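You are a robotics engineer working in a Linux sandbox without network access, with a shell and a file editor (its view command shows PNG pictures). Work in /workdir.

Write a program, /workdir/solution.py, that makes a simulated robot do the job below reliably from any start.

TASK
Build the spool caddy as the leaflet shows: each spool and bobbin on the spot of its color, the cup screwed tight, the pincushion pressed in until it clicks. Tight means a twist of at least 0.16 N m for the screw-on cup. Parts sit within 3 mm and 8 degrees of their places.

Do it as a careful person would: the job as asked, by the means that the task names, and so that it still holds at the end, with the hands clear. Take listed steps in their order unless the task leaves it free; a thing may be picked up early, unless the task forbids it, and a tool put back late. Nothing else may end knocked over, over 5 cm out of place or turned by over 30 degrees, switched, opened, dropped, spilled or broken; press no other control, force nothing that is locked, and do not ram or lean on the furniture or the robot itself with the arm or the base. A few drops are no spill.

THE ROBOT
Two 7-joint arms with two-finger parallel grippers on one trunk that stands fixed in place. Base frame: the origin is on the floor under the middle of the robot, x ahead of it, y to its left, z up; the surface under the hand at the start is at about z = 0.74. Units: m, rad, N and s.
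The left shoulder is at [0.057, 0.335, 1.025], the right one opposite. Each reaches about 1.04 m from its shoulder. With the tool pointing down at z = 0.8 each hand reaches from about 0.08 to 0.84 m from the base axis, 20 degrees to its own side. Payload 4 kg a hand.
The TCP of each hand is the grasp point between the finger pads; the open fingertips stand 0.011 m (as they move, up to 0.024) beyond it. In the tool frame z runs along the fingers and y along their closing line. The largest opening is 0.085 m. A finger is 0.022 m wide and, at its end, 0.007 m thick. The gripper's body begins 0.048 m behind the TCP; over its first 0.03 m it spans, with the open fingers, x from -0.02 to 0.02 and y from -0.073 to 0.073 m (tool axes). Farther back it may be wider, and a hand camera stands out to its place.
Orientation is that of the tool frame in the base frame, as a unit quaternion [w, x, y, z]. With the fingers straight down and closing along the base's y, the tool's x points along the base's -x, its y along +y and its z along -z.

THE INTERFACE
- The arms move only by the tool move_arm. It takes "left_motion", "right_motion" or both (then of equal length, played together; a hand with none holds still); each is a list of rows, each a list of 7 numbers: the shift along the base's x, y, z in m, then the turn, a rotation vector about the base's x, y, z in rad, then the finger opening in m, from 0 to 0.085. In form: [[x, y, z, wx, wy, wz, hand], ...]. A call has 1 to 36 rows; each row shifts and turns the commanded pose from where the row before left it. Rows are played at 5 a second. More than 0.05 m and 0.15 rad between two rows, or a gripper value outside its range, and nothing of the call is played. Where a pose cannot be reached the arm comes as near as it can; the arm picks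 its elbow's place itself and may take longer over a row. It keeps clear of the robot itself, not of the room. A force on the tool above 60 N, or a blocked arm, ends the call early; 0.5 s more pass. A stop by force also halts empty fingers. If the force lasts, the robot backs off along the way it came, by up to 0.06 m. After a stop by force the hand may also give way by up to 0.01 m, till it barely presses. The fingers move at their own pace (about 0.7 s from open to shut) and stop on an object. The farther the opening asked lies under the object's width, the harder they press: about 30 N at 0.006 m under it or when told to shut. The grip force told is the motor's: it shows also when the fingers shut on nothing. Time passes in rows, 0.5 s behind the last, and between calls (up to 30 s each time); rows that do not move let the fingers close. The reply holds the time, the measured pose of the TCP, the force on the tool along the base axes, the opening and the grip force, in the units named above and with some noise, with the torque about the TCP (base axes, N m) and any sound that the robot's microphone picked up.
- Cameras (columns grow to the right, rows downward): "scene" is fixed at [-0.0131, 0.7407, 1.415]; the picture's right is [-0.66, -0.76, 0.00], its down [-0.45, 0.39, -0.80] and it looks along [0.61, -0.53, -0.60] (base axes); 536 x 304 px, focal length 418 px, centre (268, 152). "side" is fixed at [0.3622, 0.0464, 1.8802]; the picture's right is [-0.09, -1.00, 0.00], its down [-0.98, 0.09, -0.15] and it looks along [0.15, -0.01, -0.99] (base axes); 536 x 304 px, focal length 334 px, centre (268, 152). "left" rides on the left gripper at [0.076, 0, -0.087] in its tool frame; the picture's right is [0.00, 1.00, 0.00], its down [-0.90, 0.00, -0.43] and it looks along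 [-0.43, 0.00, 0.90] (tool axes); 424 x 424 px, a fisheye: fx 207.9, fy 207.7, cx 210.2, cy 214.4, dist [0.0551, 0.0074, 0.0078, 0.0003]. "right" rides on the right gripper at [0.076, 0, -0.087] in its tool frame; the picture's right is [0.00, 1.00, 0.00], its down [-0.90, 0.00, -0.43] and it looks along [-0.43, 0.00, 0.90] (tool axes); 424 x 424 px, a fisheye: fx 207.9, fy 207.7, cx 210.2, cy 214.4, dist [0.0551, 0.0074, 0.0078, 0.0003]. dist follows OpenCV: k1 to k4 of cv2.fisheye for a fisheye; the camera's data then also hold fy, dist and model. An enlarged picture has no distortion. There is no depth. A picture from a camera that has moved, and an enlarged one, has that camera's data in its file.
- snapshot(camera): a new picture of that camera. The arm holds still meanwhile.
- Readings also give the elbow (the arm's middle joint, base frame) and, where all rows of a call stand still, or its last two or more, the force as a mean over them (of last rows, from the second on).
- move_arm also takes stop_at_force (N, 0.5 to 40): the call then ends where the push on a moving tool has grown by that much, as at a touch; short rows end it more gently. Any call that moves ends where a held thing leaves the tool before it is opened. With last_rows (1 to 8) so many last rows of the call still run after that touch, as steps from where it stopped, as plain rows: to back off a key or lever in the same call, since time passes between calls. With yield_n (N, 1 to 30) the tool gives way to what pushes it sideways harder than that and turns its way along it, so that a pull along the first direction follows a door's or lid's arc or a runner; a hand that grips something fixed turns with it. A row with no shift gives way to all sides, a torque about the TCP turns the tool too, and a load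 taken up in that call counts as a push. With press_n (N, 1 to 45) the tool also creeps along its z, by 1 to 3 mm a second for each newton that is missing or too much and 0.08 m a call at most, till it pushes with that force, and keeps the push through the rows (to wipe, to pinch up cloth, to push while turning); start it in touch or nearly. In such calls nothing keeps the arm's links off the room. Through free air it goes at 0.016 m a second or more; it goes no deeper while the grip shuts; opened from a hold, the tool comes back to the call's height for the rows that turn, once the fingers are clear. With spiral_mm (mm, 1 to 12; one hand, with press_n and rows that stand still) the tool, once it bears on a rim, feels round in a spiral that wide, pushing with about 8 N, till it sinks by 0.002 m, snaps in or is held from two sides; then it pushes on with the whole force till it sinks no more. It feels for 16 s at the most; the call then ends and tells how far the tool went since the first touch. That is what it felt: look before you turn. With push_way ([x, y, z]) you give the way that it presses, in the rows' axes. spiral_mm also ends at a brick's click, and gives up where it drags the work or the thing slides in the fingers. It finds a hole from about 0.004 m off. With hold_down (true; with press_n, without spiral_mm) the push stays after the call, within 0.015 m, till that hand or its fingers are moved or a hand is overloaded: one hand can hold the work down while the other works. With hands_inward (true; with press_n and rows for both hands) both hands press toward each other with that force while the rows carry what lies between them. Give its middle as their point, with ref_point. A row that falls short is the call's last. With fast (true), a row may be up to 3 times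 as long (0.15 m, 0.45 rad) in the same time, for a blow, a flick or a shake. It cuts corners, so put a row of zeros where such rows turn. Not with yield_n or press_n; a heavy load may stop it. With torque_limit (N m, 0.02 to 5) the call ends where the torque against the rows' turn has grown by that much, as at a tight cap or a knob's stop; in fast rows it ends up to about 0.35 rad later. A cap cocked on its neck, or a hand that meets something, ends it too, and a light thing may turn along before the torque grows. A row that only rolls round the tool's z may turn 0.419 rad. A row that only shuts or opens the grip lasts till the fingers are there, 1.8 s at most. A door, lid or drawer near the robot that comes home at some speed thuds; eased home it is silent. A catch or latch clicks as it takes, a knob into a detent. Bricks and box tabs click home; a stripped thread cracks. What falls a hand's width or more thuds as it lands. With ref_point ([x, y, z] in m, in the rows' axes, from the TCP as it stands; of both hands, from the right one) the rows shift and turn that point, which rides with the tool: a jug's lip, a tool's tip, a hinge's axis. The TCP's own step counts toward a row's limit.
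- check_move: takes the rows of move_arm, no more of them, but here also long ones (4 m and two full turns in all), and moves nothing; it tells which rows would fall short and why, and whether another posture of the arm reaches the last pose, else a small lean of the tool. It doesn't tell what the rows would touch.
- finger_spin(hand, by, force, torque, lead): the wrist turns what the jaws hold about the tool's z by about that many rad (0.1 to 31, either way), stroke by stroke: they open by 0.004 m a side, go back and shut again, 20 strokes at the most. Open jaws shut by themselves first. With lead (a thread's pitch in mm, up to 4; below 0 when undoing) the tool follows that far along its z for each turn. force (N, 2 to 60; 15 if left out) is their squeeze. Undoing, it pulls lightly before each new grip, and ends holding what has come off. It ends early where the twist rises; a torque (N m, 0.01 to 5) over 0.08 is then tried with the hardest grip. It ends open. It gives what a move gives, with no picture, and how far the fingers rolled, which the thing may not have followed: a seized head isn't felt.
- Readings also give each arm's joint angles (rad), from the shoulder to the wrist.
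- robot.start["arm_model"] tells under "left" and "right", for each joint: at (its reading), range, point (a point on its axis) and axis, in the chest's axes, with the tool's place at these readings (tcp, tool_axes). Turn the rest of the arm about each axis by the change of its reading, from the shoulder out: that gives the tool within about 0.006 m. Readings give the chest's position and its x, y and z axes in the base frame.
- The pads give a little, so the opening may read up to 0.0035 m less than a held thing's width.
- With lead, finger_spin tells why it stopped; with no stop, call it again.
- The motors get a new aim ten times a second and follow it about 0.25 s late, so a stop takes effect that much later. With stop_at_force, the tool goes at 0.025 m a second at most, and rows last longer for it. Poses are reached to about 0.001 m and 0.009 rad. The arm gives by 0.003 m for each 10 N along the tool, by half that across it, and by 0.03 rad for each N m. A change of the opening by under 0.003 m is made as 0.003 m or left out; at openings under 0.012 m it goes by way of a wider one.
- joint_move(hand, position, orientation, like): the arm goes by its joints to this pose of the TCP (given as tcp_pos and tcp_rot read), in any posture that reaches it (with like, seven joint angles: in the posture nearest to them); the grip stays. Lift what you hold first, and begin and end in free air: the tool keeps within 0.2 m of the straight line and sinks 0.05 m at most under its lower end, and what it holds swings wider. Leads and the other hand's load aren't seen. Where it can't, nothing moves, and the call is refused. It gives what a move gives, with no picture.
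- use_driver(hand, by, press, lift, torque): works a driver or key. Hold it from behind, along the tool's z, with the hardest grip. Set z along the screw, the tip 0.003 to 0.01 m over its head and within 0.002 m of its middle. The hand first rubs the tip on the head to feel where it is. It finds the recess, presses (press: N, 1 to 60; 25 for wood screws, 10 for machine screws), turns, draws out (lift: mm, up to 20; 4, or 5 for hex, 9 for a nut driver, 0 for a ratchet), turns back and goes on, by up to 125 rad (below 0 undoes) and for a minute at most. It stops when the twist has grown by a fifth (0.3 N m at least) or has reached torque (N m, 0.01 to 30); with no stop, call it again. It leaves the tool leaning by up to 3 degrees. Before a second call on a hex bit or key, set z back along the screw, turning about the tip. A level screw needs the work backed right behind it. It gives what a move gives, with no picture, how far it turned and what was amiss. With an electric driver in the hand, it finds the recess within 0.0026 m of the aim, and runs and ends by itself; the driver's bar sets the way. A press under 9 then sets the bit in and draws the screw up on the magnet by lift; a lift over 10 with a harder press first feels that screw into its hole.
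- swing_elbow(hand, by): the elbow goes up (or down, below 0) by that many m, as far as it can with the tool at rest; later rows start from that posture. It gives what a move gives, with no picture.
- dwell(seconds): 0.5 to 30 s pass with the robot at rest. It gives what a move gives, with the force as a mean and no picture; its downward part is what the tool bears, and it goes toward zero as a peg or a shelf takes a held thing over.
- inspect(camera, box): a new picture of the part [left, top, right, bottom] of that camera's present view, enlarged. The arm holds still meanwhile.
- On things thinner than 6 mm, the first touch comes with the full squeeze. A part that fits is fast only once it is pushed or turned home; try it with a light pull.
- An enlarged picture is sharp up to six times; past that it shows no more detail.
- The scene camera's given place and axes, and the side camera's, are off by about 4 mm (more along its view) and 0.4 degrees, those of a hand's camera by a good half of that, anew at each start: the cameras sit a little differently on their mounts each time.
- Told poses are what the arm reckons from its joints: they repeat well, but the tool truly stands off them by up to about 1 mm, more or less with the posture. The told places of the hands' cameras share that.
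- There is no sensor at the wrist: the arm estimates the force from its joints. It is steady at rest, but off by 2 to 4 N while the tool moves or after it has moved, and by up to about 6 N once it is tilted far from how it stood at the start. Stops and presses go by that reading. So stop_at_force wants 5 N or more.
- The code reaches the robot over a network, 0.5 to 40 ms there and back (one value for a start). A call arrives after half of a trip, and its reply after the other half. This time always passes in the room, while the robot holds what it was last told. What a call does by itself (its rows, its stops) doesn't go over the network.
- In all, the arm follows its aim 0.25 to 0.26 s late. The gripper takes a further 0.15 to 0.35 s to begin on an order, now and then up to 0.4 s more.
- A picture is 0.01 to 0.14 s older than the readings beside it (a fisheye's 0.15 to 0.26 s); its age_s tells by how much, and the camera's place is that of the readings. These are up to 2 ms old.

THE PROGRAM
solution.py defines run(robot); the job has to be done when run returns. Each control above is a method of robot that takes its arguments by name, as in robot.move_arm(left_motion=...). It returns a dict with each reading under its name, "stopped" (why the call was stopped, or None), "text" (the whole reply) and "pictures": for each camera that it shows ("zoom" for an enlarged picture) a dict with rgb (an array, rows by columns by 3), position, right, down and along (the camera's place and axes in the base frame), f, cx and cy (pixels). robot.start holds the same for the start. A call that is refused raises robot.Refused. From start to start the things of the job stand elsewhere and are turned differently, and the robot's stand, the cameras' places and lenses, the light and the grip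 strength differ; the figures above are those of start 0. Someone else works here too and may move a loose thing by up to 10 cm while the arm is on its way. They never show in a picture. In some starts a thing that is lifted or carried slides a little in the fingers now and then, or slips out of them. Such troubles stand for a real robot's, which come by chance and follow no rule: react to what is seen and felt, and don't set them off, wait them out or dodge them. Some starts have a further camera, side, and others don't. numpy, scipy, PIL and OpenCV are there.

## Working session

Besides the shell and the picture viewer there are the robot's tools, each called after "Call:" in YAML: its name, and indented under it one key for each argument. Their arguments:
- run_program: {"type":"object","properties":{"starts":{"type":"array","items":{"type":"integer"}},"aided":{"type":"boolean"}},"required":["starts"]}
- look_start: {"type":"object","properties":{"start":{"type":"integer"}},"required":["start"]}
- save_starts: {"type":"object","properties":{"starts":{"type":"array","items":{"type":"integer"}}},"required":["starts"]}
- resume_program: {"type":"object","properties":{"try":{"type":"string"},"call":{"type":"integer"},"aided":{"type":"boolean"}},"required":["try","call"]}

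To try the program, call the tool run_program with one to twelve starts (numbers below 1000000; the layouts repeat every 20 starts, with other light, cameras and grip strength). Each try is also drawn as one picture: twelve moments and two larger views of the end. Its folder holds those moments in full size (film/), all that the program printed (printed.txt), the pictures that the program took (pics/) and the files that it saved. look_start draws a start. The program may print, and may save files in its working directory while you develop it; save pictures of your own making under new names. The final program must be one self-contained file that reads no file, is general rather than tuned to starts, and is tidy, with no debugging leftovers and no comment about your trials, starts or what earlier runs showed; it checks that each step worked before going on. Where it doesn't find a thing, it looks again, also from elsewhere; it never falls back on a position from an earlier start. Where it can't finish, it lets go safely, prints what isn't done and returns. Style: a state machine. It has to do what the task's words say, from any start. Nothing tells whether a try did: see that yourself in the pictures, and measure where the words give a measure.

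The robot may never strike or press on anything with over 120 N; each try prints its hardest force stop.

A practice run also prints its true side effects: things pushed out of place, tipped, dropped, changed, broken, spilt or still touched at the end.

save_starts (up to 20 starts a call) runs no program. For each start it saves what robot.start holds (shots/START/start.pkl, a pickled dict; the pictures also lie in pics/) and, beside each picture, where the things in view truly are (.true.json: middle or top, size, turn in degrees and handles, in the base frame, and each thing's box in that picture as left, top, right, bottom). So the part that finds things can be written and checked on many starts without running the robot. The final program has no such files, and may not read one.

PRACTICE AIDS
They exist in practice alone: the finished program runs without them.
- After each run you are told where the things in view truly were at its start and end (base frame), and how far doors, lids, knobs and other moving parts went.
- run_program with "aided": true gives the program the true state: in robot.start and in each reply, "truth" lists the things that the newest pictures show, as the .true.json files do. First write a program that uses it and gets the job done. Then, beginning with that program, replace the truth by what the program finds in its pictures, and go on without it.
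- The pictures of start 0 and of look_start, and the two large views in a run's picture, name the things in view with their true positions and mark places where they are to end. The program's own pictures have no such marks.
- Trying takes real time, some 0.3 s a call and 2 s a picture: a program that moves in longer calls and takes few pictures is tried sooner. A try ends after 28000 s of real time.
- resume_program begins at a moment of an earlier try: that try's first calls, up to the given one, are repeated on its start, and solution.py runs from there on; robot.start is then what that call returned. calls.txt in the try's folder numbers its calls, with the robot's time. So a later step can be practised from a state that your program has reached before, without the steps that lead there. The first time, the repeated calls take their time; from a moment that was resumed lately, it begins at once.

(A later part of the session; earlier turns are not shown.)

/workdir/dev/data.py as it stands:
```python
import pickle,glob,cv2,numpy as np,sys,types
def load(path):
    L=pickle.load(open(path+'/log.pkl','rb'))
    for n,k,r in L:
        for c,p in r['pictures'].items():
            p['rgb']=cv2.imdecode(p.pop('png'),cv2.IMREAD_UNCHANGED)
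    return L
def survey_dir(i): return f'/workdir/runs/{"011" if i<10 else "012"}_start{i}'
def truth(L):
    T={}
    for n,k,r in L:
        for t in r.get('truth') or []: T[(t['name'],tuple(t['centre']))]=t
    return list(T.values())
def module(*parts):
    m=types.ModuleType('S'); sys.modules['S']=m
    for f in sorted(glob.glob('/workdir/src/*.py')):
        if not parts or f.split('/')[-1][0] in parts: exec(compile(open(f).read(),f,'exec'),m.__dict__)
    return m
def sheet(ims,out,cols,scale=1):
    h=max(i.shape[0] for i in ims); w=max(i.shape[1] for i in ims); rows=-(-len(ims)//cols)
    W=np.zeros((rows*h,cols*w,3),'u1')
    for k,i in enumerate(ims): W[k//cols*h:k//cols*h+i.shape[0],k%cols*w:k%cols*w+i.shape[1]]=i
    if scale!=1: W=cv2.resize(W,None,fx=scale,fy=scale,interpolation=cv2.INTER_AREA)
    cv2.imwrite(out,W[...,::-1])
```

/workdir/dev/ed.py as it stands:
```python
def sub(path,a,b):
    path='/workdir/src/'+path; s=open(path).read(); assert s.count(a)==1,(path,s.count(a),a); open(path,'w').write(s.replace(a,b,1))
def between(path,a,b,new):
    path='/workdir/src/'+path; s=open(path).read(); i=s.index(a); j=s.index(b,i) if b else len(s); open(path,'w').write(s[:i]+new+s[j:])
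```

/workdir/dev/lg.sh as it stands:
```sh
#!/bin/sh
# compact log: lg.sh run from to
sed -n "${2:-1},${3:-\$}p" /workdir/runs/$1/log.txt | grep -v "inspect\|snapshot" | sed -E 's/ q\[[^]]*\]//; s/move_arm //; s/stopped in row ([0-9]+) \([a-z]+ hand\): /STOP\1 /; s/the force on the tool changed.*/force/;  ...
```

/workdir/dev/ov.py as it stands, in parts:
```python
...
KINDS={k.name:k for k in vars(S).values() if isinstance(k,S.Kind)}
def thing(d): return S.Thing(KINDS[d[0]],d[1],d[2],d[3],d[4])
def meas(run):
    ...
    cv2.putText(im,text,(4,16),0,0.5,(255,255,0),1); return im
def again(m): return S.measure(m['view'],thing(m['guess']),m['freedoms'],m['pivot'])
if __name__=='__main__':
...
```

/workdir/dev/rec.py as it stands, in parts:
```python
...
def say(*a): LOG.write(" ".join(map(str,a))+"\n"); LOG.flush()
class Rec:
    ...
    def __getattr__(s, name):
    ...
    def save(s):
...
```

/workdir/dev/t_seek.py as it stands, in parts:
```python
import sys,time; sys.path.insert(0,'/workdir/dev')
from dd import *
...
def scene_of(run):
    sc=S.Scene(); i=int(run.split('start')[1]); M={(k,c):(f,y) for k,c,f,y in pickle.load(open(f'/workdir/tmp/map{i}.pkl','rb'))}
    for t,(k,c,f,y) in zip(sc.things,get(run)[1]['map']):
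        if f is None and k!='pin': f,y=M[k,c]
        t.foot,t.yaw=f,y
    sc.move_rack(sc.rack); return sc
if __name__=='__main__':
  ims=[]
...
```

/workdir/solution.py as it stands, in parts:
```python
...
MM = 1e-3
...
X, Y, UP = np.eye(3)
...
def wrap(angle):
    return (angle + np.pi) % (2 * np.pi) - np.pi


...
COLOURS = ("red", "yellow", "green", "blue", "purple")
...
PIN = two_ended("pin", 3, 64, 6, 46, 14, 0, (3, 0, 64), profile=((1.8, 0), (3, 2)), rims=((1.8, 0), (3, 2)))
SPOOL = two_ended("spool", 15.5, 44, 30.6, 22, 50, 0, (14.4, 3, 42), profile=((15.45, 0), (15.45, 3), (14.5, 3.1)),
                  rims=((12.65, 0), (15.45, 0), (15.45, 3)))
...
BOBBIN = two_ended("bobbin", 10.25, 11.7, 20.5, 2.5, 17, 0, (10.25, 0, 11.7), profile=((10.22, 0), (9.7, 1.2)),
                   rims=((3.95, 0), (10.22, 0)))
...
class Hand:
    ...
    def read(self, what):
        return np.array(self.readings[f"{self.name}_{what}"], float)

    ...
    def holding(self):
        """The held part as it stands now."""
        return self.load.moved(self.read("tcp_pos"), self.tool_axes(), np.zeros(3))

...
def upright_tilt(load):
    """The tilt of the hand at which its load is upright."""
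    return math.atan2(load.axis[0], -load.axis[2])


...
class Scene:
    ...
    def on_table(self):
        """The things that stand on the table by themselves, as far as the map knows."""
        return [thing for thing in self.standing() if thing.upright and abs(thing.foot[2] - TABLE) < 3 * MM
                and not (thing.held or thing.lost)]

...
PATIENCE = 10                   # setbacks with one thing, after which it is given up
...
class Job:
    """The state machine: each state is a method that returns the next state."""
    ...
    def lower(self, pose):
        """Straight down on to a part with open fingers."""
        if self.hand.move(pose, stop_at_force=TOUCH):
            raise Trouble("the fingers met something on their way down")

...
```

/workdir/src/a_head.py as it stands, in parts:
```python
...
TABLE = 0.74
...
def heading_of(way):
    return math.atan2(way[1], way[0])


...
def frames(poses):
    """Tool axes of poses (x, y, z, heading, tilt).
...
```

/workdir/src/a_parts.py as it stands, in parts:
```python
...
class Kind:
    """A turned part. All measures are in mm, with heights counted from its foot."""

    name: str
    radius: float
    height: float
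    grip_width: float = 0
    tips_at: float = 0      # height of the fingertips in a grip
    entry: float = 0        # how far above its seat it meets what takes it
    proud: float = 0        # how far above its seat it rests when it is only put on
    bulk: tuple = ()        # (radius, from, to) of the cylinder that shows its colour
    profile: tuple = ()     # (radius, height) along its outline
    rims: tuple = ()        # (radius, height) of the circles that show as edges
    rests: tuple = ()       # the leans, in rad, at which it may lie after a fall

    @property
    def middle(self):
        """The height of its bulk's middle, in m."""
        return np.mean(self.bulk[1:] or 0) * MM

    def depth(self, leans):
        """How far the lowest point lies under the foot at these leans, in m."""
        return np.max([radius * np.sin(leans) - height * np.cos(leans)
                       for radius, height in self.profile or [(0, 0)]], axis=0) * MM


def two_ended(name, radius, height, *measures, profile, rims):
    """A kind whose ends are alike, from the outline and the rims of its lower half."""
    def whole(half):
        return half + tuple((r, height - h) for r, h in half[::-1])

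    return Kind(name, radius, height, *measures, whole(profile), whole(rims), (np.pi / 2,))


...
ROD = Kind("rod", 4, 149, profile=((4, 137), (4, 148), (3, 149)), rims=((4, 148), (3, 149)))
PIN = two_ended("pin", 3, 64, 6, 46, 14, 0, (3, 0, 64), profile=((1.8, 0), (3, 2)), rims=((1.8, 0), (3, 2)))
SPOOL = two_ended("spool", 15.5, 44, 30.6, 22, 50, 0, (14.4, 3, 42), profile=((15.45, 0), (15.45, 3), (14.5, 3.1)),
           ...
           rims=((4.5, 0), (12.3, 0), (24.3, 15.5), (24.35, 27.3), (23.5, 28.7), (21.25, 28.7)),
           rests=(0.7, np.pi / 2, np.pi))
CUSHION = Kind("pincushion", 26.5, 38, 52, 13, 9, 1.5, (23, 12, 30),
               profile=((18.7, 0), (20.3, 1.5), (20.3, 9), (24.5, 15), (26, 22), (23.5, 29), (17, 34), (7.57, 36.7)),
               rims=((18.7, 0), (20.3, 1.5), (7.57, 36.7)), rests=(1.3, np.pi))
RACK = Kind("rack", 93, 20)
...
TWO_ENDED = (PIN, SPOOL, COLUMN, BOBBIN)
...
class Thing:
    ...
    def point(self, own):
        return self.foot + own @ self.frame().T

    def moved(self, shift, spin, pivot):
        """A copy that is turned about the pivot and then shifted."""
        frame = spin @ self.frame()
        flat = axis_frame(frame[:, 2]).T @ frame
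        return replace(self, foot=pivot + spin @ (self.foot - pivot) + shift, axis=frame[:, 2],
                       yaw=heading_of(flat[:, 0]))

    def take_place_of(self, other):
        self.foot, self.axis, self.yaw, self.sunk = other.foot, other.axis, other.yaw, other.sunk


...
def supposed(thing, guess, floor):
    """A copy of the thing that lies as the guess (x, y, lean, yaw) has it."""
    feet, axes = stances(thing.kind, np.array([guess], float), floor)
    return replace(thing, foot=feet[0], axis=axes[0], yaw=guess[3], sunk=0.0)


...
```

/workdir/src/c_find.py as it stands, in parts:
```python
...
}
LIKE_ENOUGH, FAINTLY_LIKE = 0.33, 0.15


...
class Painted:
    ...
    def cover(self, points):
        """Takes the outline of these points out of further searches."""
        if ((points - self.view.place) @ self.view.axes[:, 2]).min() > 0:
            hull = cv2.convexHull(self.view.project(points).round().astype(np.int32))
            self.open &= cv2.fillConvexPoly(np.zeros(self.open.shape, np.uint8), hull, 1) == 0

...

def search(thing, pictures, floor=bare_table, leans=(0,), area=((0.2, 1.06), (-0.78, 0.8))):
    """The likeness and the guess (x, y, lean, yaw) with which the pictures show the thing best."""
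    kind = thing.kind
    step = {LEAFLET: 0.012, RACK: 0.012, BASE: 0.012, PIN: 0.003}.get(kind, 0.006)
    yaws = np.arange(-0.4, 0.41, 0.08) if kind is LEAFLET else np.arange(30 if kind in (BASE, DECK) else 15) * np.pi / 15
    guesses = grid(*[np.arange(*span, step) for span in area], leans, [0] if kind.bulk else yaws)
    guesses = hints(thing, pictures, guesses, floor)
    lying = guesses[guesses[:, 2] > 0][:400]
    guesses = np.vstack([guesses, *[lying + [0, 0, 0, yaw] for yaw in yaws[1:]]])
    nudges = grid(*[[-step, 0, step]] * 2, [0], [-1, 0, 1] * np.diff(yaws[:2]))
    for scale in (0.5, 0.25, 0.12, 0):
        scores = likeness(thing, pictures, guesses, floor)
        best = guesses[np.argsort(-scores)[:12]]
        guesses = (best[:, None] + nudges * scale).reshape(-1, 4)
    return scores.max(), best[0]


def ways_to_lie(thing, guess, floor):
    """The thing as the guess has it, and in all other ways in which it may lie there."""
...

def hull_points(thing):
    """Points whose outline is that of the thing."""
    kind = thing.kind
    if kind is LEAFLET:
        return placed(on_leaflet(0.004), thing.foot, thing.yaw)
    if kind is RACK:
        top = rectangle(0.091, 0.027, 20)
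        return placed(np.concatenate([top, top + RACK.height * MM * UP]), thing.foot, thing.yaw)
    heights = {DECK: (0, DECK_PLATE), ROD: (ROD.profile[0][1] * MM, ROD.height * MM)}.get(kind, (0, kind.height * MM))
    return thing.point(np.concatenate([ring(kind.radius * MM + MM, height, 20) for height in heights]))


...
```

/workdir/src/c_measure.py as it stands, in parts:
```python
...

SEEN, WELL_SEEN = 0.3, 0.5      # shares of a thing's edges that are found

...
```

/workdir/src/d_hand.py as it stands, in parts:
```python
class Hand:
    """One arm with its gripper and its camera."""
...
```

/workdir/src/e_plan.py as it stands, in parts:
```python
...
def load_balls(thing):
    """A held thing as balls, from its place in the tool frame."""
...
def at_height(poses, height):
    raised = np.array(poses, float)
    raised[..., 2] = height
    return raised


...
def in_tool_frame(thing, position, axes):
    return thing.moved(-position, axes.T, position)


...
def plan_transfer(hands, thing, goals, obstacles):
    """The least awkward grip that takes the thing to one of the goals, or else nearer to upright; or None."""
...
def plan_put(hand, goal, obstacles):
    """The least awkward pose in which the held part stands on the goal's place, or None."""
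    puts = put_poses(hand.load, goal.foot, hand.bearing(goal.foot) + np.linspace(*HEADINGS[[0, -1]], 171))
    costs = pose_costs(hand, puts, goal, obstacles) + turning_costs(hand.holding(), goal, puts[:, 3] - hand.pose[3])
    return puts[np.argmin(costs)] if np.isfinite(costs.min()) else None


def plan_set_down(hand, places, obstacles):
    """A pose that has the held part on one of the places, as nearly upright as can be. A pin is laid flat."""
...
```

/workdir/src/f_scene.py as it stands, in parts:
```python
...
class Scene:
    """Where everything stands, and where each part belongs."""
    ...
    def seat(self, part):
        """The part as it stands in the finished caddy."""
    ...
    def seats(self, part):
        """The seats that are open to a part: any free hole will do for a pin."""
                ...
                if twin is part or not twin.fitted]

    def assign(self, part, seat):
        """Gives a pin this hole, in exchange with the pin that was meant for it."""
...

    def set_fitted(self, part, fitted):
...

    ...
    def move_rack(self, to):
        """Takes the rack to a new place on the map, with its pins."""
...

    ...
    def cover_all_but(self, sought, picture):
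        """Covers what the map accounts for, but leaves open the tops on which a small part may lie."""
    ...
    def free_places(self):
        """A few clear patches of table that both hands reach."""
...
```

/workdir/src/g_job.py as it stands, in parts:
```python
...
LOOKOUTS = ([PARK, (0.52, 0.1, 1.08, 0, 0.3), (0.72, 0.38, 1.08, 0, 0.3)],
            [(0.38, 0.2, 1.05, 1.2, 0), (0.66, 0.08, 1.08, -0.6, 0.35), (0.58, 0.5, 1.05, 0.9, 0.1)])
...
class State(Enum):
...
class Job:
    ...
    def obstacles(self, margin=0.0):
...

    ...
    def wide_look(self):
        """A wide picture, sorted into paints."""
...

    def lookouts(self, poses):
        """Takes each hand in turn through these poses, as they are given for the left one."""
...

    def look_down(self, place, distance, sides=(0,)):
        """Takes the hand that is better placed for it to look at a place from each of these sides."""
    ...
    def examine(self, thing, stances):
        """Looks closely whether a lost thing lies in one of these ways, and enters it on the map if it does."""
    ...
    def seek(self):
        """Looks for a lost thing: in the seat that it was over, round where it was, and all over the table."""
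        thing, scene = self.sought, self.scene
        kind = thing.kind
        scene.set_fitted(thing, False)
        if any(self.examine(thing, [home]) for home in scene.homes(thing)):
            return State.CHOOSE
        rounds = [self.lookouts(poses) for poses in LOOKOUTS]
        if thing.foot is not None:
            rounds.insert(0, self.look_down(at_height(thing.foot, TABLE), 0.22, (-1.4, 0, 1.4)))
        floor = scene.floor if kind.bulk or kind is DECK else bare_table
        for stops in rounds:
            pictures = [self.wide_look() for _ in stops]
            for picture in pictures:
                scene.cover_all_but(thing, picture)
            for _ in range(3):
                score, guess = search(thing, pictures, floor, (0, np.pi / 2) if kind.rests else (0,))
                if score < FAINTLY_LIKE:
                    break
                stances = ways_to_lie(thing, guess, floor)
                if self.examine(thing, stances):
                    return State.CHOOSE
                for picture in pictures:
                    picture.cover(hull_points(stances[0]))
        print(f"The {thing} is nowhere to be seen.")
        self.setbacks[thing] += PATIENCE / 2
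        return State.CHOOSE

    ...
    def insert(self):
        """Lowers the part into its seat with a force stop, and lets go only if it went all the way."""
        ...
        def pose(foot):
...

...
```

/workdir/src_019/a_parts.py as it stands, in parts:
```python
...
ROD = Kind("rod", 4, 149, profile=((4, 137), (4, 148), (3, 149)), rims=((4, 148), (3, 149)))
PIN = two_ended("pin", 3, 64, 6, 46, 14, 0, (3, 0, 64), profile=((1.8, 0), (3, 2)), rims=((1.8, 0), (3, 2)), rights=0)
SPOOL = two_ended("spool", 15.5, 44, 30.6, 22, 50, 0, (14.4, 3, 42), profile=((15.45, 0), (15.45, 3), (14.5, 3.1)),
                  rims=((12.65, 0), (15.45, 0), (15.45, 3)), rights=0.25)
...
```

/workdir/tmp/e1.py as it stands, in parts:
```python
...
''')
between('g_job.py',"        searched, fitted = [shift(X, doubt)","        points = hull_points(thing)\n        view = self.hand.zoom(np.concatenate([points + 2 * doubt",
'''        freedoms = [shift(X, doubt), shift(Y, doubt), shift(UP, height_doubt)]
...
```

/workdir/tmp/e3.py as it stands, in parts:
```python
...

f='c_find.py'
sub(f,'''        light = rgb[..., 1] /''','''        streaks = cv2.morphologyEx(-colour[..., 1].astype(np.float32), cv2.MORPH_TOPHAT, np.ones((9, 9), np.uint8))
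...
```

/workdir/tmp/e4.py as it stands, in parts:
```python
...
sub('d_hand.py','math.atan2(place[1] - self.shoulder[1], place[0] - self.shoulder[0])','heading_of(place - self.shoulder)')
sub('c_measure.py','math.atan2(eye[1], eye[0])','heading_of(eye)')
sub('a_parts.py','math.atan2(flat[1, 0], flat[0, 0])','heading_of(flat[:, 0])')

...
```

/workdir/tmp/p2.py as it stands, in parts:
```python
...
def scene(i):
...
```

View /workdir/tmp/s1.png

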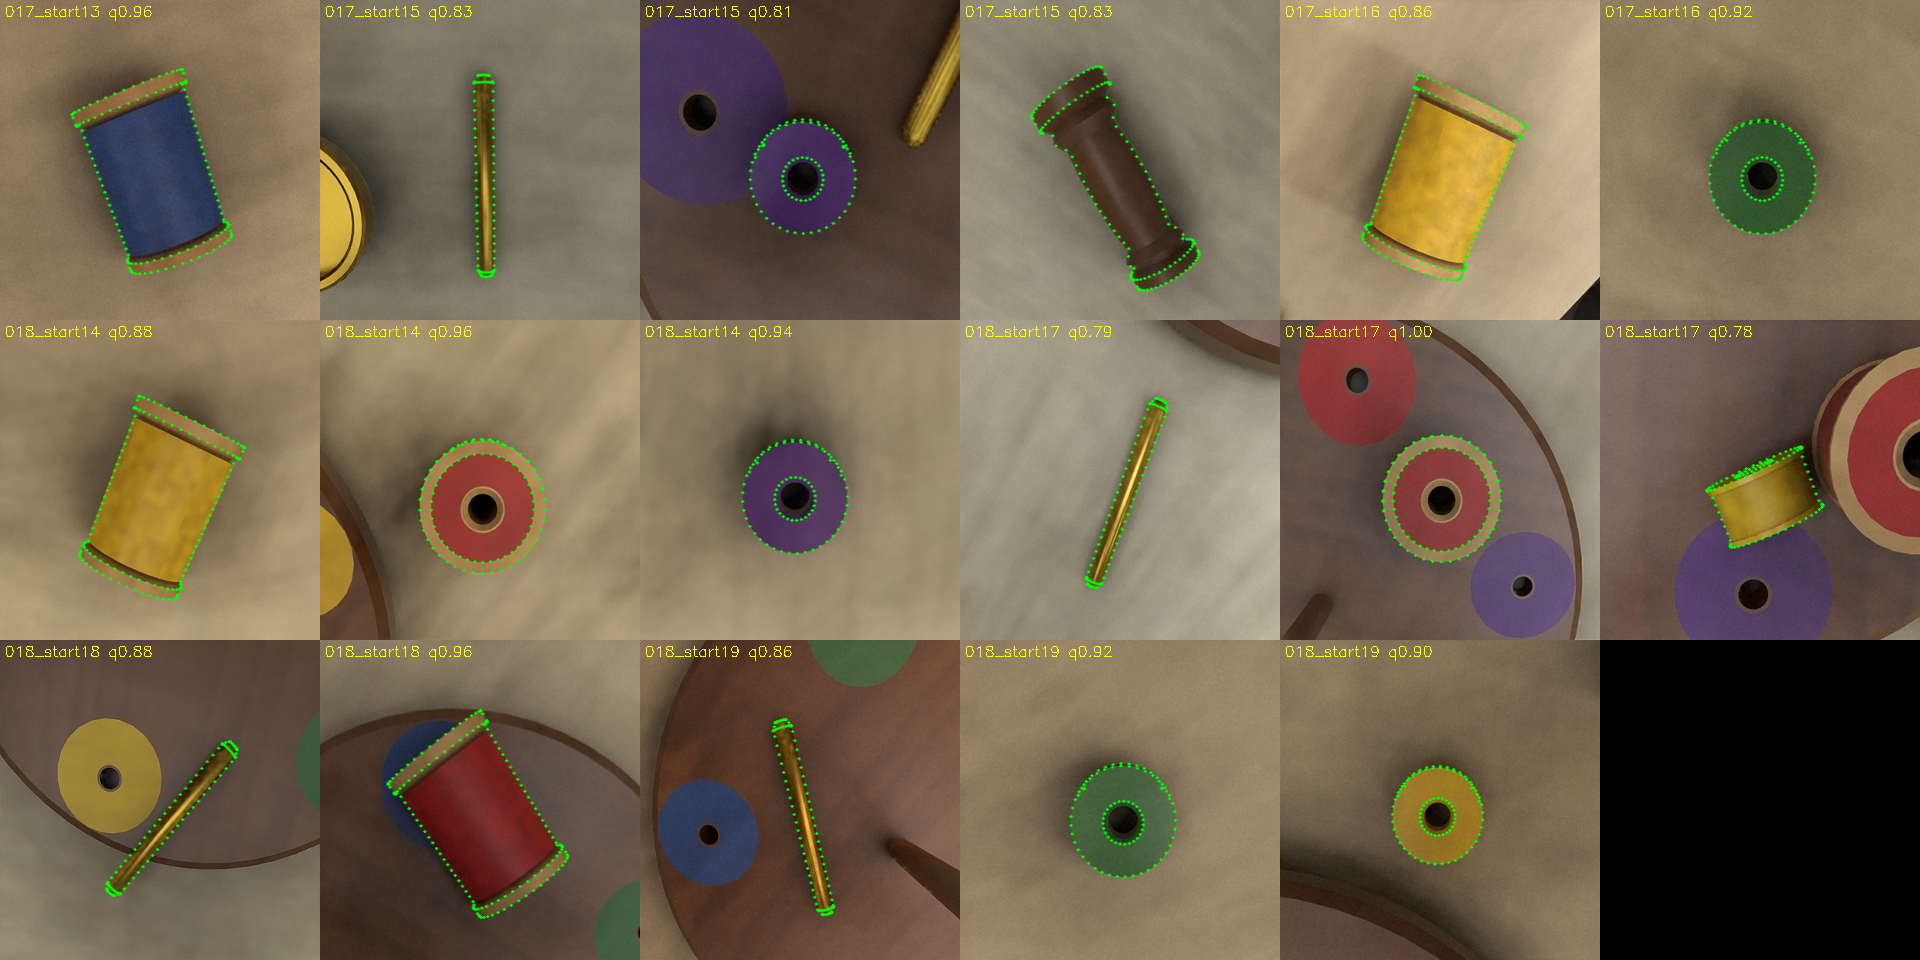

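```bash
cd /workdir && python3 - <<'E'
import sys; sys.path.insert(0,'dev')
from ed import *
sub('a_parts.py','rests: tuple = ()       # the leans, in rad, at which it may lie after a fall','rests: tuple = (0,)     # the leans, in rad, at which it may come to rest')
sub('a_parts.py','''def two_ended(name, radius, height, *measures, profile, rims):''','''def two_ended(name, radius, height, *measures, profile, rims, rests=(0, np.pi / 2)):''')
sub('a_parts.py','whole(rims), (np.pi / 2,))','whole(rims), rests)')
sub('a_parts.py','''profile=((1.8, 0), (3, 2)), rims=((1.8, 0), (3, 2)))''','''profile=((1.8, 0), (3, 2)), rims=((1.8, 0), (3, 2)),
                rests=(np.pi / 2,))''')
sub('a_parts.py','rests=(0.7,','rests=(0, 0.7,')
sub('a_parts.py','rests=(1.3,','rests=(0, 1.3,')
between('c_find.py','    kind = thing.kind\n    guesses = [guess]','def hull_points','''    kind = thing.kind
    return [supposed(thing, (*guess[:2], lean, guess[3] + i * np.pi / 8), floor) for lean in kind.rests
            for i in range(1 if lean in (0, np.pi) else 8 if kind in TWO_ENDED else 16)]


''')
sub('c_find.py','''area=((0.2, 1.06), (-0.78, 0.8))):''','''area=WHOLE_TABLE):''')
sub('c_find.py','''LIKE_ENOUGH, FAINTLY_LIKE = 0.33, 0.15
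''','''LIKE_ENOUGH, FAINTLY_LIKE = 0.33, 0.2
WHOLE_TABLE = np.array([(0.16, 1.08), (-0.8, 0.83)])
''')
sub('c_measure.py','SEEN, WELL_SEEN = 0.3, 0.5 ','SEEN, WELL_SEEN = 0.3, 0.55')
between('g_job.py','        rounds = [self.lookouts','        print(f"The {thing} is nowhere','''        rounds = [(self.lookouts(poses), WHOLE_TABLE) for poses in LOOKOUTS]
        if thing.foot is not None:
            rounds.insert(0, (self.look_down(at_height(thing.foot, TABLE), 0.22, (-1.4, 0, 1.4)),
                              thing.foot[:2, None] + [-0.22, 0.22]))
        floor = scene.floor if thing in scene.parts else bare_table
        for stops, area in rounds:
            pictures = [self.wide_look() for _ in stops]
            for picture in pictures:
                scene.cover_all_but(thing, picture)
            for _ in range(3):
                score, guess = search(thing, pictures, floor, thing.kind.rests[:2], area)
                if score < (FAINTLY_LIKE if thing in scene.parts else LIKE_ENOUGH):
                    break
                if self.examine(thing, ways_to_lie(thing, guess, floor)):
                    return State.CHOOSE
                for picture in pictures:
                    picture.cover(hull_points(supposed(thing, guess, floor)))
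''')
sub('g_job.py','''        thing, scene = self.sought, self.scene
        kind = thing.kind
''','''        thing, scene = self.sought, self.scene
''')
E
cat > dev/t_cover.py <<'E'
import sys,time,pickle; sys.path.insert(0,'/workdir/dev')
from data import *
from collections import Counter
S=module(); np.set_printoptions(precision=2,suppress=True,linewidth=200)
start=load(survey_dir(0))[0][2]
class R: pass
R.start=start; hands=[S.Hand(R,n,dict(start)) for n in ('left','right')]
def scene_at(i,n):
    M={(k,c):(f,y) for k,c,f,y in pickle.load(open(f'/workdir/tmp/map{i}.pkl','rb'))}; sc=S.Scene()
    for t in sc.things:
        if t.kind is not S.PIN: t.foot,t.yaw=M[t.kind.name,t.colour]
    sc.move_rack(sc.rack)
    for p in sc.parts[:n]: p.take_place_of(sc.seat(p)); sc.set_fitted(p,True); sc.racked.discard(p)
    return sc,sc.parts[n]
def room(sc,t):
    ob=sc.obstacles(t); ob=ob[ob[:,3]>t.bottom+0.002]; b=S.load_balls(t)
    if t.kind is S.PIN: b=np.c_[t.point(np.linspace(0,0.064,10)[:,None]*S.UP),np.full(10,0.003)]
    ob=ob[~((np.abs(ob[:,2]-0.049)<1e-6)&(ob[:,3]>0.8))]
    return (np.linalg.norm(b[:,None,:2]-ob[:,:2],axis=-1)-ob[:,2]-b[:,3:]).min()
def drop(sc,p,rng,lean):
    for _ in range(999):
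        a=rng.choice([0,1,rng.uniform()]); xy=(a*p.foot+(1-a)*sc.seat(p).foot)[:2]+rng.normal(0,0.045,2); p.lost=True
        t=S.supposed(p,(*xy,lean,rng.uniform(0,6.3)),sc.floor); p.lost=False; o=S.replace(p); p.take_place_of(t)
        if room(sc,p)>0: return
        p.take_place_of(o)
def follow(sc,p):
    trail=''
    for k in range(4):
        plan=S.plan_transfer(hands,p,sc.seats(p),sc.obstacles(p))
        if plan is None: return trail+'none'
        h=plan.hand; p.take_place_of(plan.stance); sc.assign(p,plan.goal); h.pose=plan.pick
        h.load=S.in_tool_frame(p,plan.pick[:3],S.frames(plan.pick)); p.held=True; h.holding=lambda:p
        if S.plan_put(h,sc.seat(p),sc.obstacles()) is not None: return trail+'direct'
        try: pose=S.plan_set_down(h,sc.free_places(),sc.obstacles())
        except S.Trouble: return trail+'noroom'
        t=h.load.moved(pose[:3],S.frames(pose),np.zeros(3)); p.held=False; h.load=None
        lean=min(p.kind.rests,key=lambda l:abs(l-t.lean)); p.take_place_of(S.supposed(p,(*t.point(p.kind.middle*S.UP)[:2],lean,S.heading_of(t.axis)),S.bare_table)); trail+='down%.1f '%(round(t.lean*2.5)/2.5)
    return trail+'loop'
if __name__=='__main__':
    rng=np.random.default_rng(int(sys.argv[1])); cases={'pin':(0,5,[np.pi/2]),'spool':(5,10,[np.pi/2]),'column':(10,11,[np.pi/2]),'bobbin':(12,17,[0,0,np.pi/2]),'cup':(17,18,[0,0.7,np.pi/2,np.pi]),'cushion':(18,19,[0,1.3,np.pi])}
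    for name in sys.argv[3:]:
        a,b,leans=cases[name]; C=Counter(); t0=time.time()
        for k in range(int(sys.argv[2])):
            sc,p=scene_at(k%20,rng.integers(a,b)); drop(sc,p,rng,rng.choice(leans)); info=(k%20,p.point(p.kind.middle*S.UP),p.axis,'room %.3f'%room(sc,p),'base',sc.base.foot[:2],sc.parts.index(p))
            r=follow(sc,p); C[r]+=1
            if not r.endswith('direct'): print('  ',name,r,*info)
        print(name,dict(C),'%.1fs each'%((time.time()-t0)/sum(C.values())),flush=True)
E
python3 dev/t_cover.py 0 60 pin column > tmp/o1 2>&1 & python3 dev/t_cover.py 1 40 spool bobbin cup cushion > tmp/o2 2>&1; wait; cat tmp/o1 tmp/o2
```

```text
   pin none 9 [0.63 0.32 0.74] [ 0.94 -0.34  0.  ] room 0.003 base [ 0.64 -0.01] 3
   pin none 13 [ 0.45 -0.05  0.77] [ 0.92 -0.4   0.  ] room 0.012 base [ 0.48 -0.04] 1
   pin none 5 [0.6  0.34 0.74] [ 0.74 -0.67  0.  ] room 0.007 base [ 0.63 -0.02] 3
   pin none 8 [0.66 0.15 0.74] [ 0.99 -0.12  0.  ] room 0.006 base [0.6 0. ] 2
   pin none 18 [0.56 0.08 0.76] [-0.33 -0.94  0.  ] room 0.002 base [ 0.47 -0.23] 2
pin {'direct': 52, 'down1.6 direct': 3, 'none': 5} 0.7s each
   column none 4 [ 0.86 -0.29  0.76] [ 0.41 -0.91  0.  ] room 0.121 base [0.68 0.14] 10
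   column none 17 [0.41 0.04 0.78] [-0.41  0.91  0.  ] room 0.006 base [ 0.44 -0.02] 10
   column none 6 [ 0.57 -0.07  0.78] [ 0.76 -0.64  0.  ] room 0.002 base [ 0.61 -0.09] 10
   column none 12 [ 0.82 -0.3   0.76] [ 0.1 -1.   0. ] room 0.033 base [ 0.68 -0.05] 10
   column none 18 [ 0.62 -0.33  0.76] [-0.93 -0.36  0.  ] room 0.006 base [ 0.47 -0.23] 10
   column none 19 [ 0.81 -0.35  0.76] [-0.16  0.99  0.  ] room 0.044 base [ 0.61 -0.01] 10
column {'direct': 48, 'none': 6, 'down0.8 direct': 1, 'down0.4 direct': 2, 'down0.0 direct': 3} 0.4s each
   spool none 12 [0.55 0.05 0.76] [-0.55  0.84  0.  ] room 0.005 base [ 0.68 -0.05] 8
   spool none 13 [0.49 0.2  0.76] [-0.05  1.    0.  ] room 0.003 base [ 0.48 -0.04] 9
   spool none 8 [0.71 0.23 0.76] [ 0.22 -0.98  0.  ] room 0.009 base [0.6 0. ] 6
   spool none 9 [ 0.79 -0.02  0.76] [ 0.16 -0.99  0.  ] room 0.015 base [ 0.64 -0.01] 8
   spool none 15 [ 0.62 -0.23  0.76] [ 0.76 -0.65  0.  ] room 0.004 base [ 0.66 -0.12] 6
   spool none 16 [0.57 0.01 0.78] [0.83 0.55 0.  ] room 0.003 base [ 0.54 -0.01] 5
spool {'direct': 31, 'down0.0 direct': 2, 'none': 6, 'down0.4 direct': 1} 0.3s each
   bobbin none 7 [0.66 0.05 0.77] [0. 0. 1.] room 0.006 base [0.71 0.08] 16
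   bobbin none 11 [ 0.81 -0.24  0.75] [-0.96 -0.28  0.  ] room 0.016 base [0.64 0.11] 12
   bobbin none 14 [ 0.87 -0.23  0.75] [0. 0. 1.] room 0.007 base [ 0.65 -0.03] 15
   bobbin none 17 [ 0.37 -0.03  0.77] [0. 0. 1.] room 0.014 base [ 0.44 -0.02] 16
   bobbin none 3 [0.61 0.06 0.86] [0. 0. 1.] room 0.007 base [0.62 0.03] 15
   bobbin none 5 [ 0.74 -0.14  0.75] [-0.21 -0.98  0.  ] room 0.010 base [ 0.63 -0.02] 14
   bobbin none 10 [ 0.81 -0.01  0.77] [0. 0. 1.] room 0.022 base [0.73 0.01] 13
   bobbin none 12 [ 0.74 -0.13  0.75] [-0.09 -1.    0.  ] room 0.003 base [ 0.68 -0.05] 13
   bobbin none 14 [ 0.62 -0.02  0.86] [0. 0. 1.] room 0.002 base [ 0.65 -0.03] 13
bobbin {'direct': 23, 'none': 9, 'down0.0 direct': 7, 'down0.4 direct': 1} 0.5s each
   cup none 7 [0.81 0.02 0.76] [0. 0. 1.] room 0.003 base [0.71 0.08] 17
   cup none 12 [ 0.65 -0.11  0.79] [0.06 0.64 0.76] room 0.003 base [ 0.68 -0.05] 17
   cup none 11 [0.72 0.08 0.79] [ 0.54 -0.84  0.  ] room 0.004 base [0.64 0.11] 17
cup {'direct': 24, 'down1.2 direct': 11, 'none': 3, 'down1.6 direct': 1, 'down0.8 direct': 1} 0.4s each
   cushion none 1 [0.81 0.61 0.77] [ 0.46 -0.85  0.27] room 0.161 base [0.67 0.14] 18
   cushion none 7 [0.81 0.16 0.77] [-0.96  0.08  0.27] room 0.005 base [0.71 0.08] 18
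   cushion none 15 [ 0.69 -0.05  0.78] [0. 0. 1.] room 0.006 base [ 0.66 -0.12] 18
cushion {'direct': 28, 'none': 3, 'down1.2 direct': 7, 'down1.6 direct': 2} 0.4s each
```

```bash
cd /workdir && cat > dev/tail.py <<'E'
_run=run
def run(robot):
    rec=Rec(robot); job=Job(rec); MEAS=[]; g=globals(); _print=print; sc=job.scene
    d=lambda t:(t.kind.name,t.colour,t.foot.copy(),t.yaw,t.axis.copy(),t.sunk,t.spooled)
    def logged(name):
        f=g[name]
        def measure(view,thing,*a):
            m=f(view,thing,*a); t=m.thing
            MEAS.append(dict(call=len(rec.log)-1,state=job.state,hand=job.hand.name,mount=job.hand.mount.copy(),guess=d(thing),found=d(t),quality=m.quality,fn=name,args=a))
            if job.state!='seek' or m.quality>0.5: say(f"    M {thing} q={m.quality:.2f} d={np.round((t.foot-thing.foot)*1000,1).tolist()} at={np.round(t.foot,4).tolist()} ax={np.round(t.axis,3).tolist()} dyaw={wrap(t.yaw-thing.yaw):.3f}")
            return m
        g[name]=measure
    logged('measure_standing'); logged('measure_held')
    _search=g['search']
    def search(thing,*a,**k):
        r=_search(thing,*a,**k)
        if job.state=='seek': say(f"    S {thing} {r[0]:.2f} {np.round(r[1],3).tolist()}")
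        return r
    g['search']=search
    g['print']=lambda *a:(_print(*a),say('!!',*a)); MAPS=[]
    def traced(name,f):
        def call():
            job.state=name; h=job.hand
            say(f"== {name} {job.sought if name=='seek' else job.part} {h.name}"+(f" load z={h.holding().foot[2]:.4f} tilt={upright_tilt(h.load):.2f}" if h.load else ''))
            MAPS.append((len(rec.log)-1,name,[None if t.foot is None else d(t)+(t.fitted,t.held,t.lost) for t in sc.things]))
            r=f()
            if name=='calibrate': say('   mounts',[np.round(x.mount*1000,1).tolist() for x in job.hands],sc.base.foot,sc.base.yaw)
            if name=='survey': say('   map',[(str(t),np.round(t.foot[:2],3).tolist()) for t in sc.on_table()])
            if name=='choose' and r is State.APPROACH: say('   plan',job.part,job.hand.name,np.round(job.pick,3).tolist(),'lean %.2f'%job.part.lean)
            if name=='seek' and not job.sought.lost: say('   FOUND',job.sought,np.round(job.sought.point(job.sought.kind.middle*UP),3).tolist(),np.round(job.sought.axis,2).tolist(),job.sought.fitted)
            return r
        return call
    for s in State:
        n=s.name.lower()
        if n!='done': setattr(job,n,traced(n,getattr(job,n)))
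    _let_go=job.let_go
    def let_go():
        if job.state=='insert': say(f"    R {job.part} dz={np.round((job.hand.holding().foot-sc.seat(job.part).foot)*1000,1).tolist()}")
        _let_go()
    job.let_go=let_go
    if 'inject' in g: inject(job,rec)
    try: job.run()
    except Exception: say(traceback.format_exc()); raise
    finally:
        rec.save(); pickle.dump(MEAS,open('meas.pkl','wb')); pickle.dump(dict(maps=MAPS,tints={h.name:t for h,t in job.tints.items()},mounts={h.name:h.mount for h in job.hands}),open('maps.pkl','wb'))
E
cat > dev/inject.py <<'E'
def inject(job,rec):
    """Practice only: lets go of carried parts now and then, to exercise the recovery."""
    rng=np.random.default_rng(int(rec.start['left_tcp_pos'][0]*1e4)); sc=job.scene; fate={}; real=rec.__getattr__('move_arm')
    def move_arm(**k):
        h=job.hand; key=h.name+'_motion'; part=job.part
        if h.load and part not in fate:
            p={PIN:0.4,SPOOL:0.4,BOBBIN:0.4}.get(part.kind,0.5)
            fate[part]=rng.choice(['grip','aim','insert'],p=[0.4,0.5,0.1]) if rng.uniform()<p else None
        if h.load and fate[part]==job.state:
            fate[part]=None; rows=k[key]; n=len(rows) if job.state=='grip' else rng.integers(1,len(rows)+1)
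            rows=rows[:n]; w=part.kind.grip_width*MM+0.008; m=min(n,3)
            rows=[r[:6]+[w if i>=n-m else r[6]] for i,r in enumerate(rows)]+[[0]*6+[w]]*(2 if n<34 else 0)
            real(**{key:rows}); r=real(**{key:[[0]*7]}); say('   INJECTED',part,job.state)
            return dict(r,stopped='stopped: let go for practice')
        return real(**k)
    rec.move_arm=move_arm
    _finish=job.finish
    def finish():
        step=next((s for s in sc.steps if not job.done.issuperset(s)),[])
        left=[p for p in step if p not in job.done]
        if left and left[0].kind in (PIN,SPOOL,BOBBIN) and not sc.base.lost:
            for p in left:
                print('GAVE UP',p,None if p.foot is None else np.round(p.point(p.kind.middle*UP),3),np.round(p.axis,2),'lost' if p.lost else '',job.setbacks[p]); job.done.add(p); job.setbacks[p]=PATIENCE
                if p.kind is PIN: job.done.add(sc.spools[COLOURS.index(p.colour)])
            return State.CHOOSE
        return _finish()
    job.finish=finish
E
cat > build.sh <<'E'
#!/bin/sh
# usage: build.sh [dev|inject]
cd /workdir; export LC_ALL=C
case "$1" in
dev) cat src/*.py dev/rec.py dev/tail.py > solution.py;;
inject) cat src/*.py dev/rec.py dev/inject.py dev/tail.py > solution.py;;
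*) cat src/*.py > solution.py;;
esac
python3 -m py_compile solution.py && rm -rf __pycache__
E
python3 - <<'E'
s=open('/workdir/dev/ov.py').read()
s=s.replace("d[3],d[4])","*d[3:7])").replace("def again(m): return S.measure(m['view'],thing(m['guess']),m['freedoms'],m['pivot'])","def again(m): return getattr(S,m['fn'])(m['view'],thing(m['guess']),*m['args'])")
open('/workdir/dev/ov.py','w').write(s)
E
./build.sh dev
```

```text
(no output)
```

Call:
run_program:
  starts: [10,3]
  aided: true

```text
start 10: the program ran to its end; ended at 524 s after 304 calls; force stops 0; side effects: none; picture: runs/020_start10/film.png
truly, at the start (base frame, m): caddy base middle [0.725, 0.009, 0.815], turned -175.0 degrees; spool pin middle [0.584, 0.263, 0.778], turned -107.0 degrees; quilting spool middle [0.589, 0.364, 0.762], turned 152.0 degrees; plastic bobbin middle [0.479, -0.153, 0.746], turned -84.0 degrees; spool pin middle [0.574, 0.229, 0.778], turned -107.0 degrees; quilting spool middle [0.687, 0.369, 0.762], turned 106.0 degrees; plastic bobbin middle [0.678, -0.375, 0.746], turned -11.0 degrees; spool pin middle [0.563, 0.194, 0.778], turned -107.0 degrees; quilting spool middle [0.67, 0.297, 0.762], turned -110.0 degrees; plastic bobbin middle [0.921, -0.328, 0.746], turned -95.0 degrees; spool pin middle [0.553, 0.16, 0.778], turned -107.0 degrees; quilting spool middle [0.727, 0.203, 0.762], turned 1.0 degrees; plastic bobbin middle [0.507, -0.333, 0.746], turned 10.0 degrees; spool pin middle [0.543, 0.125, 0.778], turned -107.0 degrees; quilting spool middle [0.552, 0.047, 0.762], turned 114.0 degrees; plastic bobbin middle [0.777, -0.376, 0.746], turned -17.0 degrees
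truly, at the end (base frame, m): caddy base middle [0.725, 0.009, 0.815], turned -175.0 degrees; spool pin middle [0.846, 0.022, 0.743], turned 132.0 degrees; quilting spool middle [0.721, 0.078, 0.784], turned -169.0 degrees; plastic bobbin middle [0.479, -0.153, 0.746], turned -84.0 degrees; spool pin middle [0.771, -0.043, 0.78], turned -133.0 degrees; quilting spool middle [0.659, 0.024, 0.784], turned 127.0 degrees; plastic bobbin middle [0.678, -0.375, 0.746], turned -11.0 degrees; spool pin middle [0.721, 0.078, 0.78], turned -41.0 degrees; quilting spool middle [0.857, 0.089, 0.756], turned -112.0 degrees; plastic bobbin middle [0.921, -0.328, 0.746], turned -95.0 degrees; spool pin middle [0.658, 0.024, 0.78], turned -14.0 degrees; quilting spool middle [0.771, -0.043, 0.784], turned 42.0 degrees; plastic bobbin middle [0.507, -0.333, 0.746], turned 10.0 degrees; spool pin middle [0.69, -0.051, 0.78], turned -136.0 degrees; quilting spool middle [0.791, 0.035, 0.784], turned -7.0 degrees; plastic bobbin middle [0.777, -0.376, 0.746], turned -17.0 degrees
insert (pin): it has left the fingers
aim (green spool): the left arm stopped in row 10 (left hand): the held thing left the tool
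grip (blue spool): the fingers did not close on the spool
aim (purple spool): the pin does not show where it was expected
aim (purple spool): the pin does not show where it was expected
aim (purple spool): the pin does not show where it was expected
aim (purple spool): the pin does not show where it was expected
Not done: green spool, column, deck, red bobbin, yellow bobbin, green bobbin, blue bobbin, purple bobbin, cup, pincushion

start 3: the program ran to its end; ended at 868 s after 452 calls; force stops 0; side effects: none; picture: runs/020_start3/film.png
truly, at the start (base frame, m): caddy base middle [0.619, 0.026, 0.815], turned -100.0 degrees; spool pin middle [0.562, 0.36, 0.778], turned -83.0 degrees; quilting spool middle [0.556, 0.417, 0.762], turned -41.0 degrees; plastic bobbin middle [0.36, -0.036, 0.746], turned 89.0 degrees; spool pin middle [0.566, 0.324, 0.778], turned -83.0 degrees; quilting spool middle [0.676, 0.358, 0.762], turned 172.0 degrees; plastic bobbin middle [0.586, -0.108, 0.746], turned -102.0 degrees; spool pin middle [0.57, 0.288, 0.778], turned -83.0 degrees; quilting spool middle [0.393, 0.061, 0.762], turned -117.0 degrees; plastic bobbin middle [0.668, -0.397, 0.746], turned 135.0 degrees; spool pin middle [0.574, 0.253, 0.778], turned -83.0 degrees; quilting spool middle [0.741, 0.349, 0.762], turned -138.0 degrees; plastic bobbin middle [0.737, -0.327, 0.746], turned -46.0 degrees; spool pin middle [0.578, 0.217, 0.778], turned -83.0 degrees; quilting spool middle [0.389, 0.303, 0.762], turned -95.0 degrees; plastic bobbin middle [0.474, -0.216, 0.746], turned -142.0 degrees
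truly, at the end (base frame, m): caddy base middle [0.619, 0.026, 0.815], turned -100.0 degrees; quilting spool middle [0.551, 0.039, 0.784], turned -34.0 degrees; plastic bobbin middle [0.589, 0.011, 0.859], turned 160.0 degrees; spool pin middle [0.682, 0.056, 0.78], turned -3.0 degrees; quilting spool middle [0.586, -0.034, 0.784], turned 172.0 degrees; plastic bobbin middle [0.624, -0.008, 0.859], turned -115.0 degrees; spool pin middle [0.587, -0.035, 0.78], turned -80.0 degrees; quilting spool middle [0.667, -0.024, 0.784], turned -53.0 degrees; plastic bobbin middle [0.654, 0.02, 0.859], turned 57.0 degrees; spool pin middle [0.552, 0.038, 0.78], turned -56.0 degrees; quilting spool middle [0.681, 0.056, 0.784], turned -162.0 degrees; plastic bobbin middle [0.637, 0.057, 0.859], turned -35.0 degrees; spool pin middle [0.61, 0.094, 0.78], turned -43.0 degrees; quilting spool middle [0.61, 0.093, 0.784], turned -32.0 degrees; plastic bobbin middle [0.596, 0.051, 0.859], turned -147.0 degrees; turned column middle [0.62, 0.026, 0.804], turned 120.0 degrees
The caddy is built.
```

```bash
cd /workdir && ls runs | tail -3 && grep -n "^!!\|FOUND\|^    S" runs/020_start10/log.txt | cut -c1-150 | head -40; n=$(grep -n "it has left" runs/020_start10/log.txt | head -1 | cut -d: -f1); dev/lg.sh 020_start10 $((n-14)) $((n+32))
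```

```text
019_start19
020_start10
020_start3
184:!! insert (pin): it has left the fingers
194:   FOUND pin [0.788, 0.035, 0.78] [-0.09, 0.04, 1.0] True
274:!! aim (green spool): the left arm stopped in row 10 (left hand): the held thing left the tool
287:    S green spool 0.54 [0.846, 0.091, 0.0, -0.132]
291:    S green spool 0.03 [0.689, -0.068, 1.571, 1.439]
305:    S green spool 0.73 [0.87, 0.09, 1.571, 0.681]
309:    S green spool 0.23 [0.866, 0.096, 1.571, 0.392]
313:   FOUND green spool [0.859, 0.087, 0.755] [-0.93, 0.38, 0.0] False
326:!! grip (blue spool): the fingers did not close on the spool
340:    S blue spool 0.71 [0.786, 0.203, 0.0, 0.08]
344:   FOUND blue spool [0.786, 0.203, 0.762] [0.0, 0.0, 1.0] False
394:!! aim (purple spool): the pin does not show where it was expected
405:    S base 0.85 [0.73, 0.01, 0.0, 1.65]
409:   FOUND base [0.726, 0.008, 0.74] [0.0, 0.0, 1.0] False
418:!! aim (purple spool): the pin does not show where it was expected
429:    S base 0.85 [0.73, 0.01, 0.0, 1.65]
433:   FOUND base [0.726, 0.008, 0.74] [0.0, 0.0, 1.0] False
442:!! aim (purple spool): the pin does not show where it was expected
453:    S base 0.83 [0.728, 0.009, 0.0, 1.676]
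457:   FOUND base [0.726, 0.008, 0.74] [0.0, 0.0, 1.0] False
466:!! aim (purple spool): the pin does not show where it was expected
477:    S base 0.84 [0.728, 0.008, 0.0, 1.623]
481:   FOUND base [0.726, 0.008, 0.74] [0.0, 0.0, 1.0] False
504:!! Not done: green spool, column, deck, red bobbin, yellow bobbin, green bobbin, blue bobbin, purple bobbin, cup, pincushion
  #107 l n=5  t=194.1 p[0.5851, 0.2662, 0.8889] F[0.0, 0.7, -0.6] Tz0.03 op0.016 g0.0  
  #108 l n=3 {'saf': 8} t=197.6 p[0.5851, 0.2662, 0.8181] F[-0.7, -1.0, 1.3] Tz0.27 op0.016 g0.1  
  #109 l n=1  t=198.9 p[0.5852, 0.2662, 0.8181] F[-0.4, -0.9, 1.3] Tz0.26 op0.0056 g36.1  
  #110 l n=6  t=200.6 p[0.5848, 0.2665, 0.8891] F[0.1, 0.6, -0.9] Tz0.13 op0.0056 g36.1  
== aim pin left load z=0.8170 tilt=0.40
  #111 l n=25  t=206.2 p[0.6841, 0.0594, 0.8958] F[0.3, 0.0, 0.4] Tz-0.04 op0.0056 g35.6  
    M pin q=0.63 d=[0.1, -0.3, -3.7] at=[0.6876, 0.0583, 0.8201] ax=[-0.005, 0.002, 1.0] dyaw=0.000
    M hole q=0.90 d=[0.4, 0.7, 0.1] at=[0.7898, 0.0345, 0.7621] ax=[0.0, 0.0, 1.0] dyaw=0.000
== insert pin left load z=0.8201 tilt=0.40
  #115 l n=7  t=208.5 p[0.787, 0.0354, 0.8607] F[-1.0, 0.1, -0.4] Tz0.06 op0.0056 g36.5  
  #116 l n=2 {'saf': 8} t=209.7 p[0.7869, 0.0353, 0.8411] F[-0.8, -0.7, 0.4] Tz0.05 op0.0 g31.0 STOP2 the held thing left the tool
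!! insert (pin): it has left the fingers
== recover pin left load z=0.7653 tilt=0.40
  #117 l n=2  t=210.6 p[0.7868, 0.0352, 0.841] F[-0.9, -0.7, 0.4] Tz0.05 op0.0 g30.3  
  #118 l n=1  t=211.7 p[0.7868, 0.0353, 0.841] F[-0.9, -0.6, 0.4] Tz0.05 op0.016 g0.1  
  #119 l n=6  t=213.4 p[0.7868, 0.0354, 0.9115] F[0.5, -2.2, 0.7] Tz0.3 op0.016 g0.0  
== choose pin left
== seek pin left
  #120 l n=10  t=216.0 p[0.7416, 0.0627, 0.8541] F[-0.5, -0.7, 2.1] Tz-0.06 op0.0848 g0.1  
    M pin q=0.79 d=[1.2, -0.8, 0.0] at=[0.791, 0.0337, 0.748] ax=[-0.085, 0.041, 0.996] dyaw=0.000
   FOUND pin [0.788, 0.035, 0.78] [-0.09, 0.04, 1.0] True
== choose pin left
== check pin left
  #122 l n=11  t=219.1 p[0.7377, 0.1143, 0.914] F[0.0, 0.1, -0.3] Tz-0.16 op0.0848 g0.1  
    M pin q=0.69 d=[0.3, -1.5, -0.1] at=[0.7914, 0.0322, 0.7479] ax=[-0.133, 0.197, 0.971] dyaw=0.006
== choose pin left
   plan red spool left [0.589, 0.364, 0.788, -1.59, 0.25] lean 0.00
== approach red spool left
  #124 l n=16  t=223.2 p[0.5889, 0.3638, 0.8572] F[-0.6, -1.4, 0.4] Tz-0.03 op0.0448 g0.1  
    M red spool q=0.90 d=[0.2, 1.8, 0.0] at=[0.5892, 0.3635, 0.74] ax=[0.0, 0.0, 1.0] dyaw=0.000
== grip red spool left
  #127 l n=3  t=224.6 p[0.5888, 0.3652, 0.8575] F[-0.4, -1.8, 0.2] Tz0.03 op0.0448 g0.0  
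  #128 l n=3 {'saf': 8} t=228.1 p[0.5891, 0.3656, 0.7873] F[0.1, -0.8, 1.4] Tz0.1 op0.0448 g0.0  
  #129 l n=1  t=229.9 p[0.5892, 0.3657, 0.7876] F[0.0, -0.8, 1.5] Tz0.12 op0.0308 g37.8  
  #130 l n=6  t=231.6 p[0.5886, 0.3658, 0.8583] F[0.5, -1.1, -1.1] Tz-0.02 op0.0308 g37.7  
== aim red spool left load z=0.8107 tilt=0.25
  #131 l n=10  t=234.2 p[0.6452, 0.1727, 0.8869] F[0.1, 0.1, -1.2] Tz-0.07 op0.0308 g38.0  
    M red spool q=0.85 d=[-0.4, 0.2, -0.3] at=[0.6462, 0.1713, 0.839] ax=[-0.002, -0.003, 1.0] dyaw=-0.000
```

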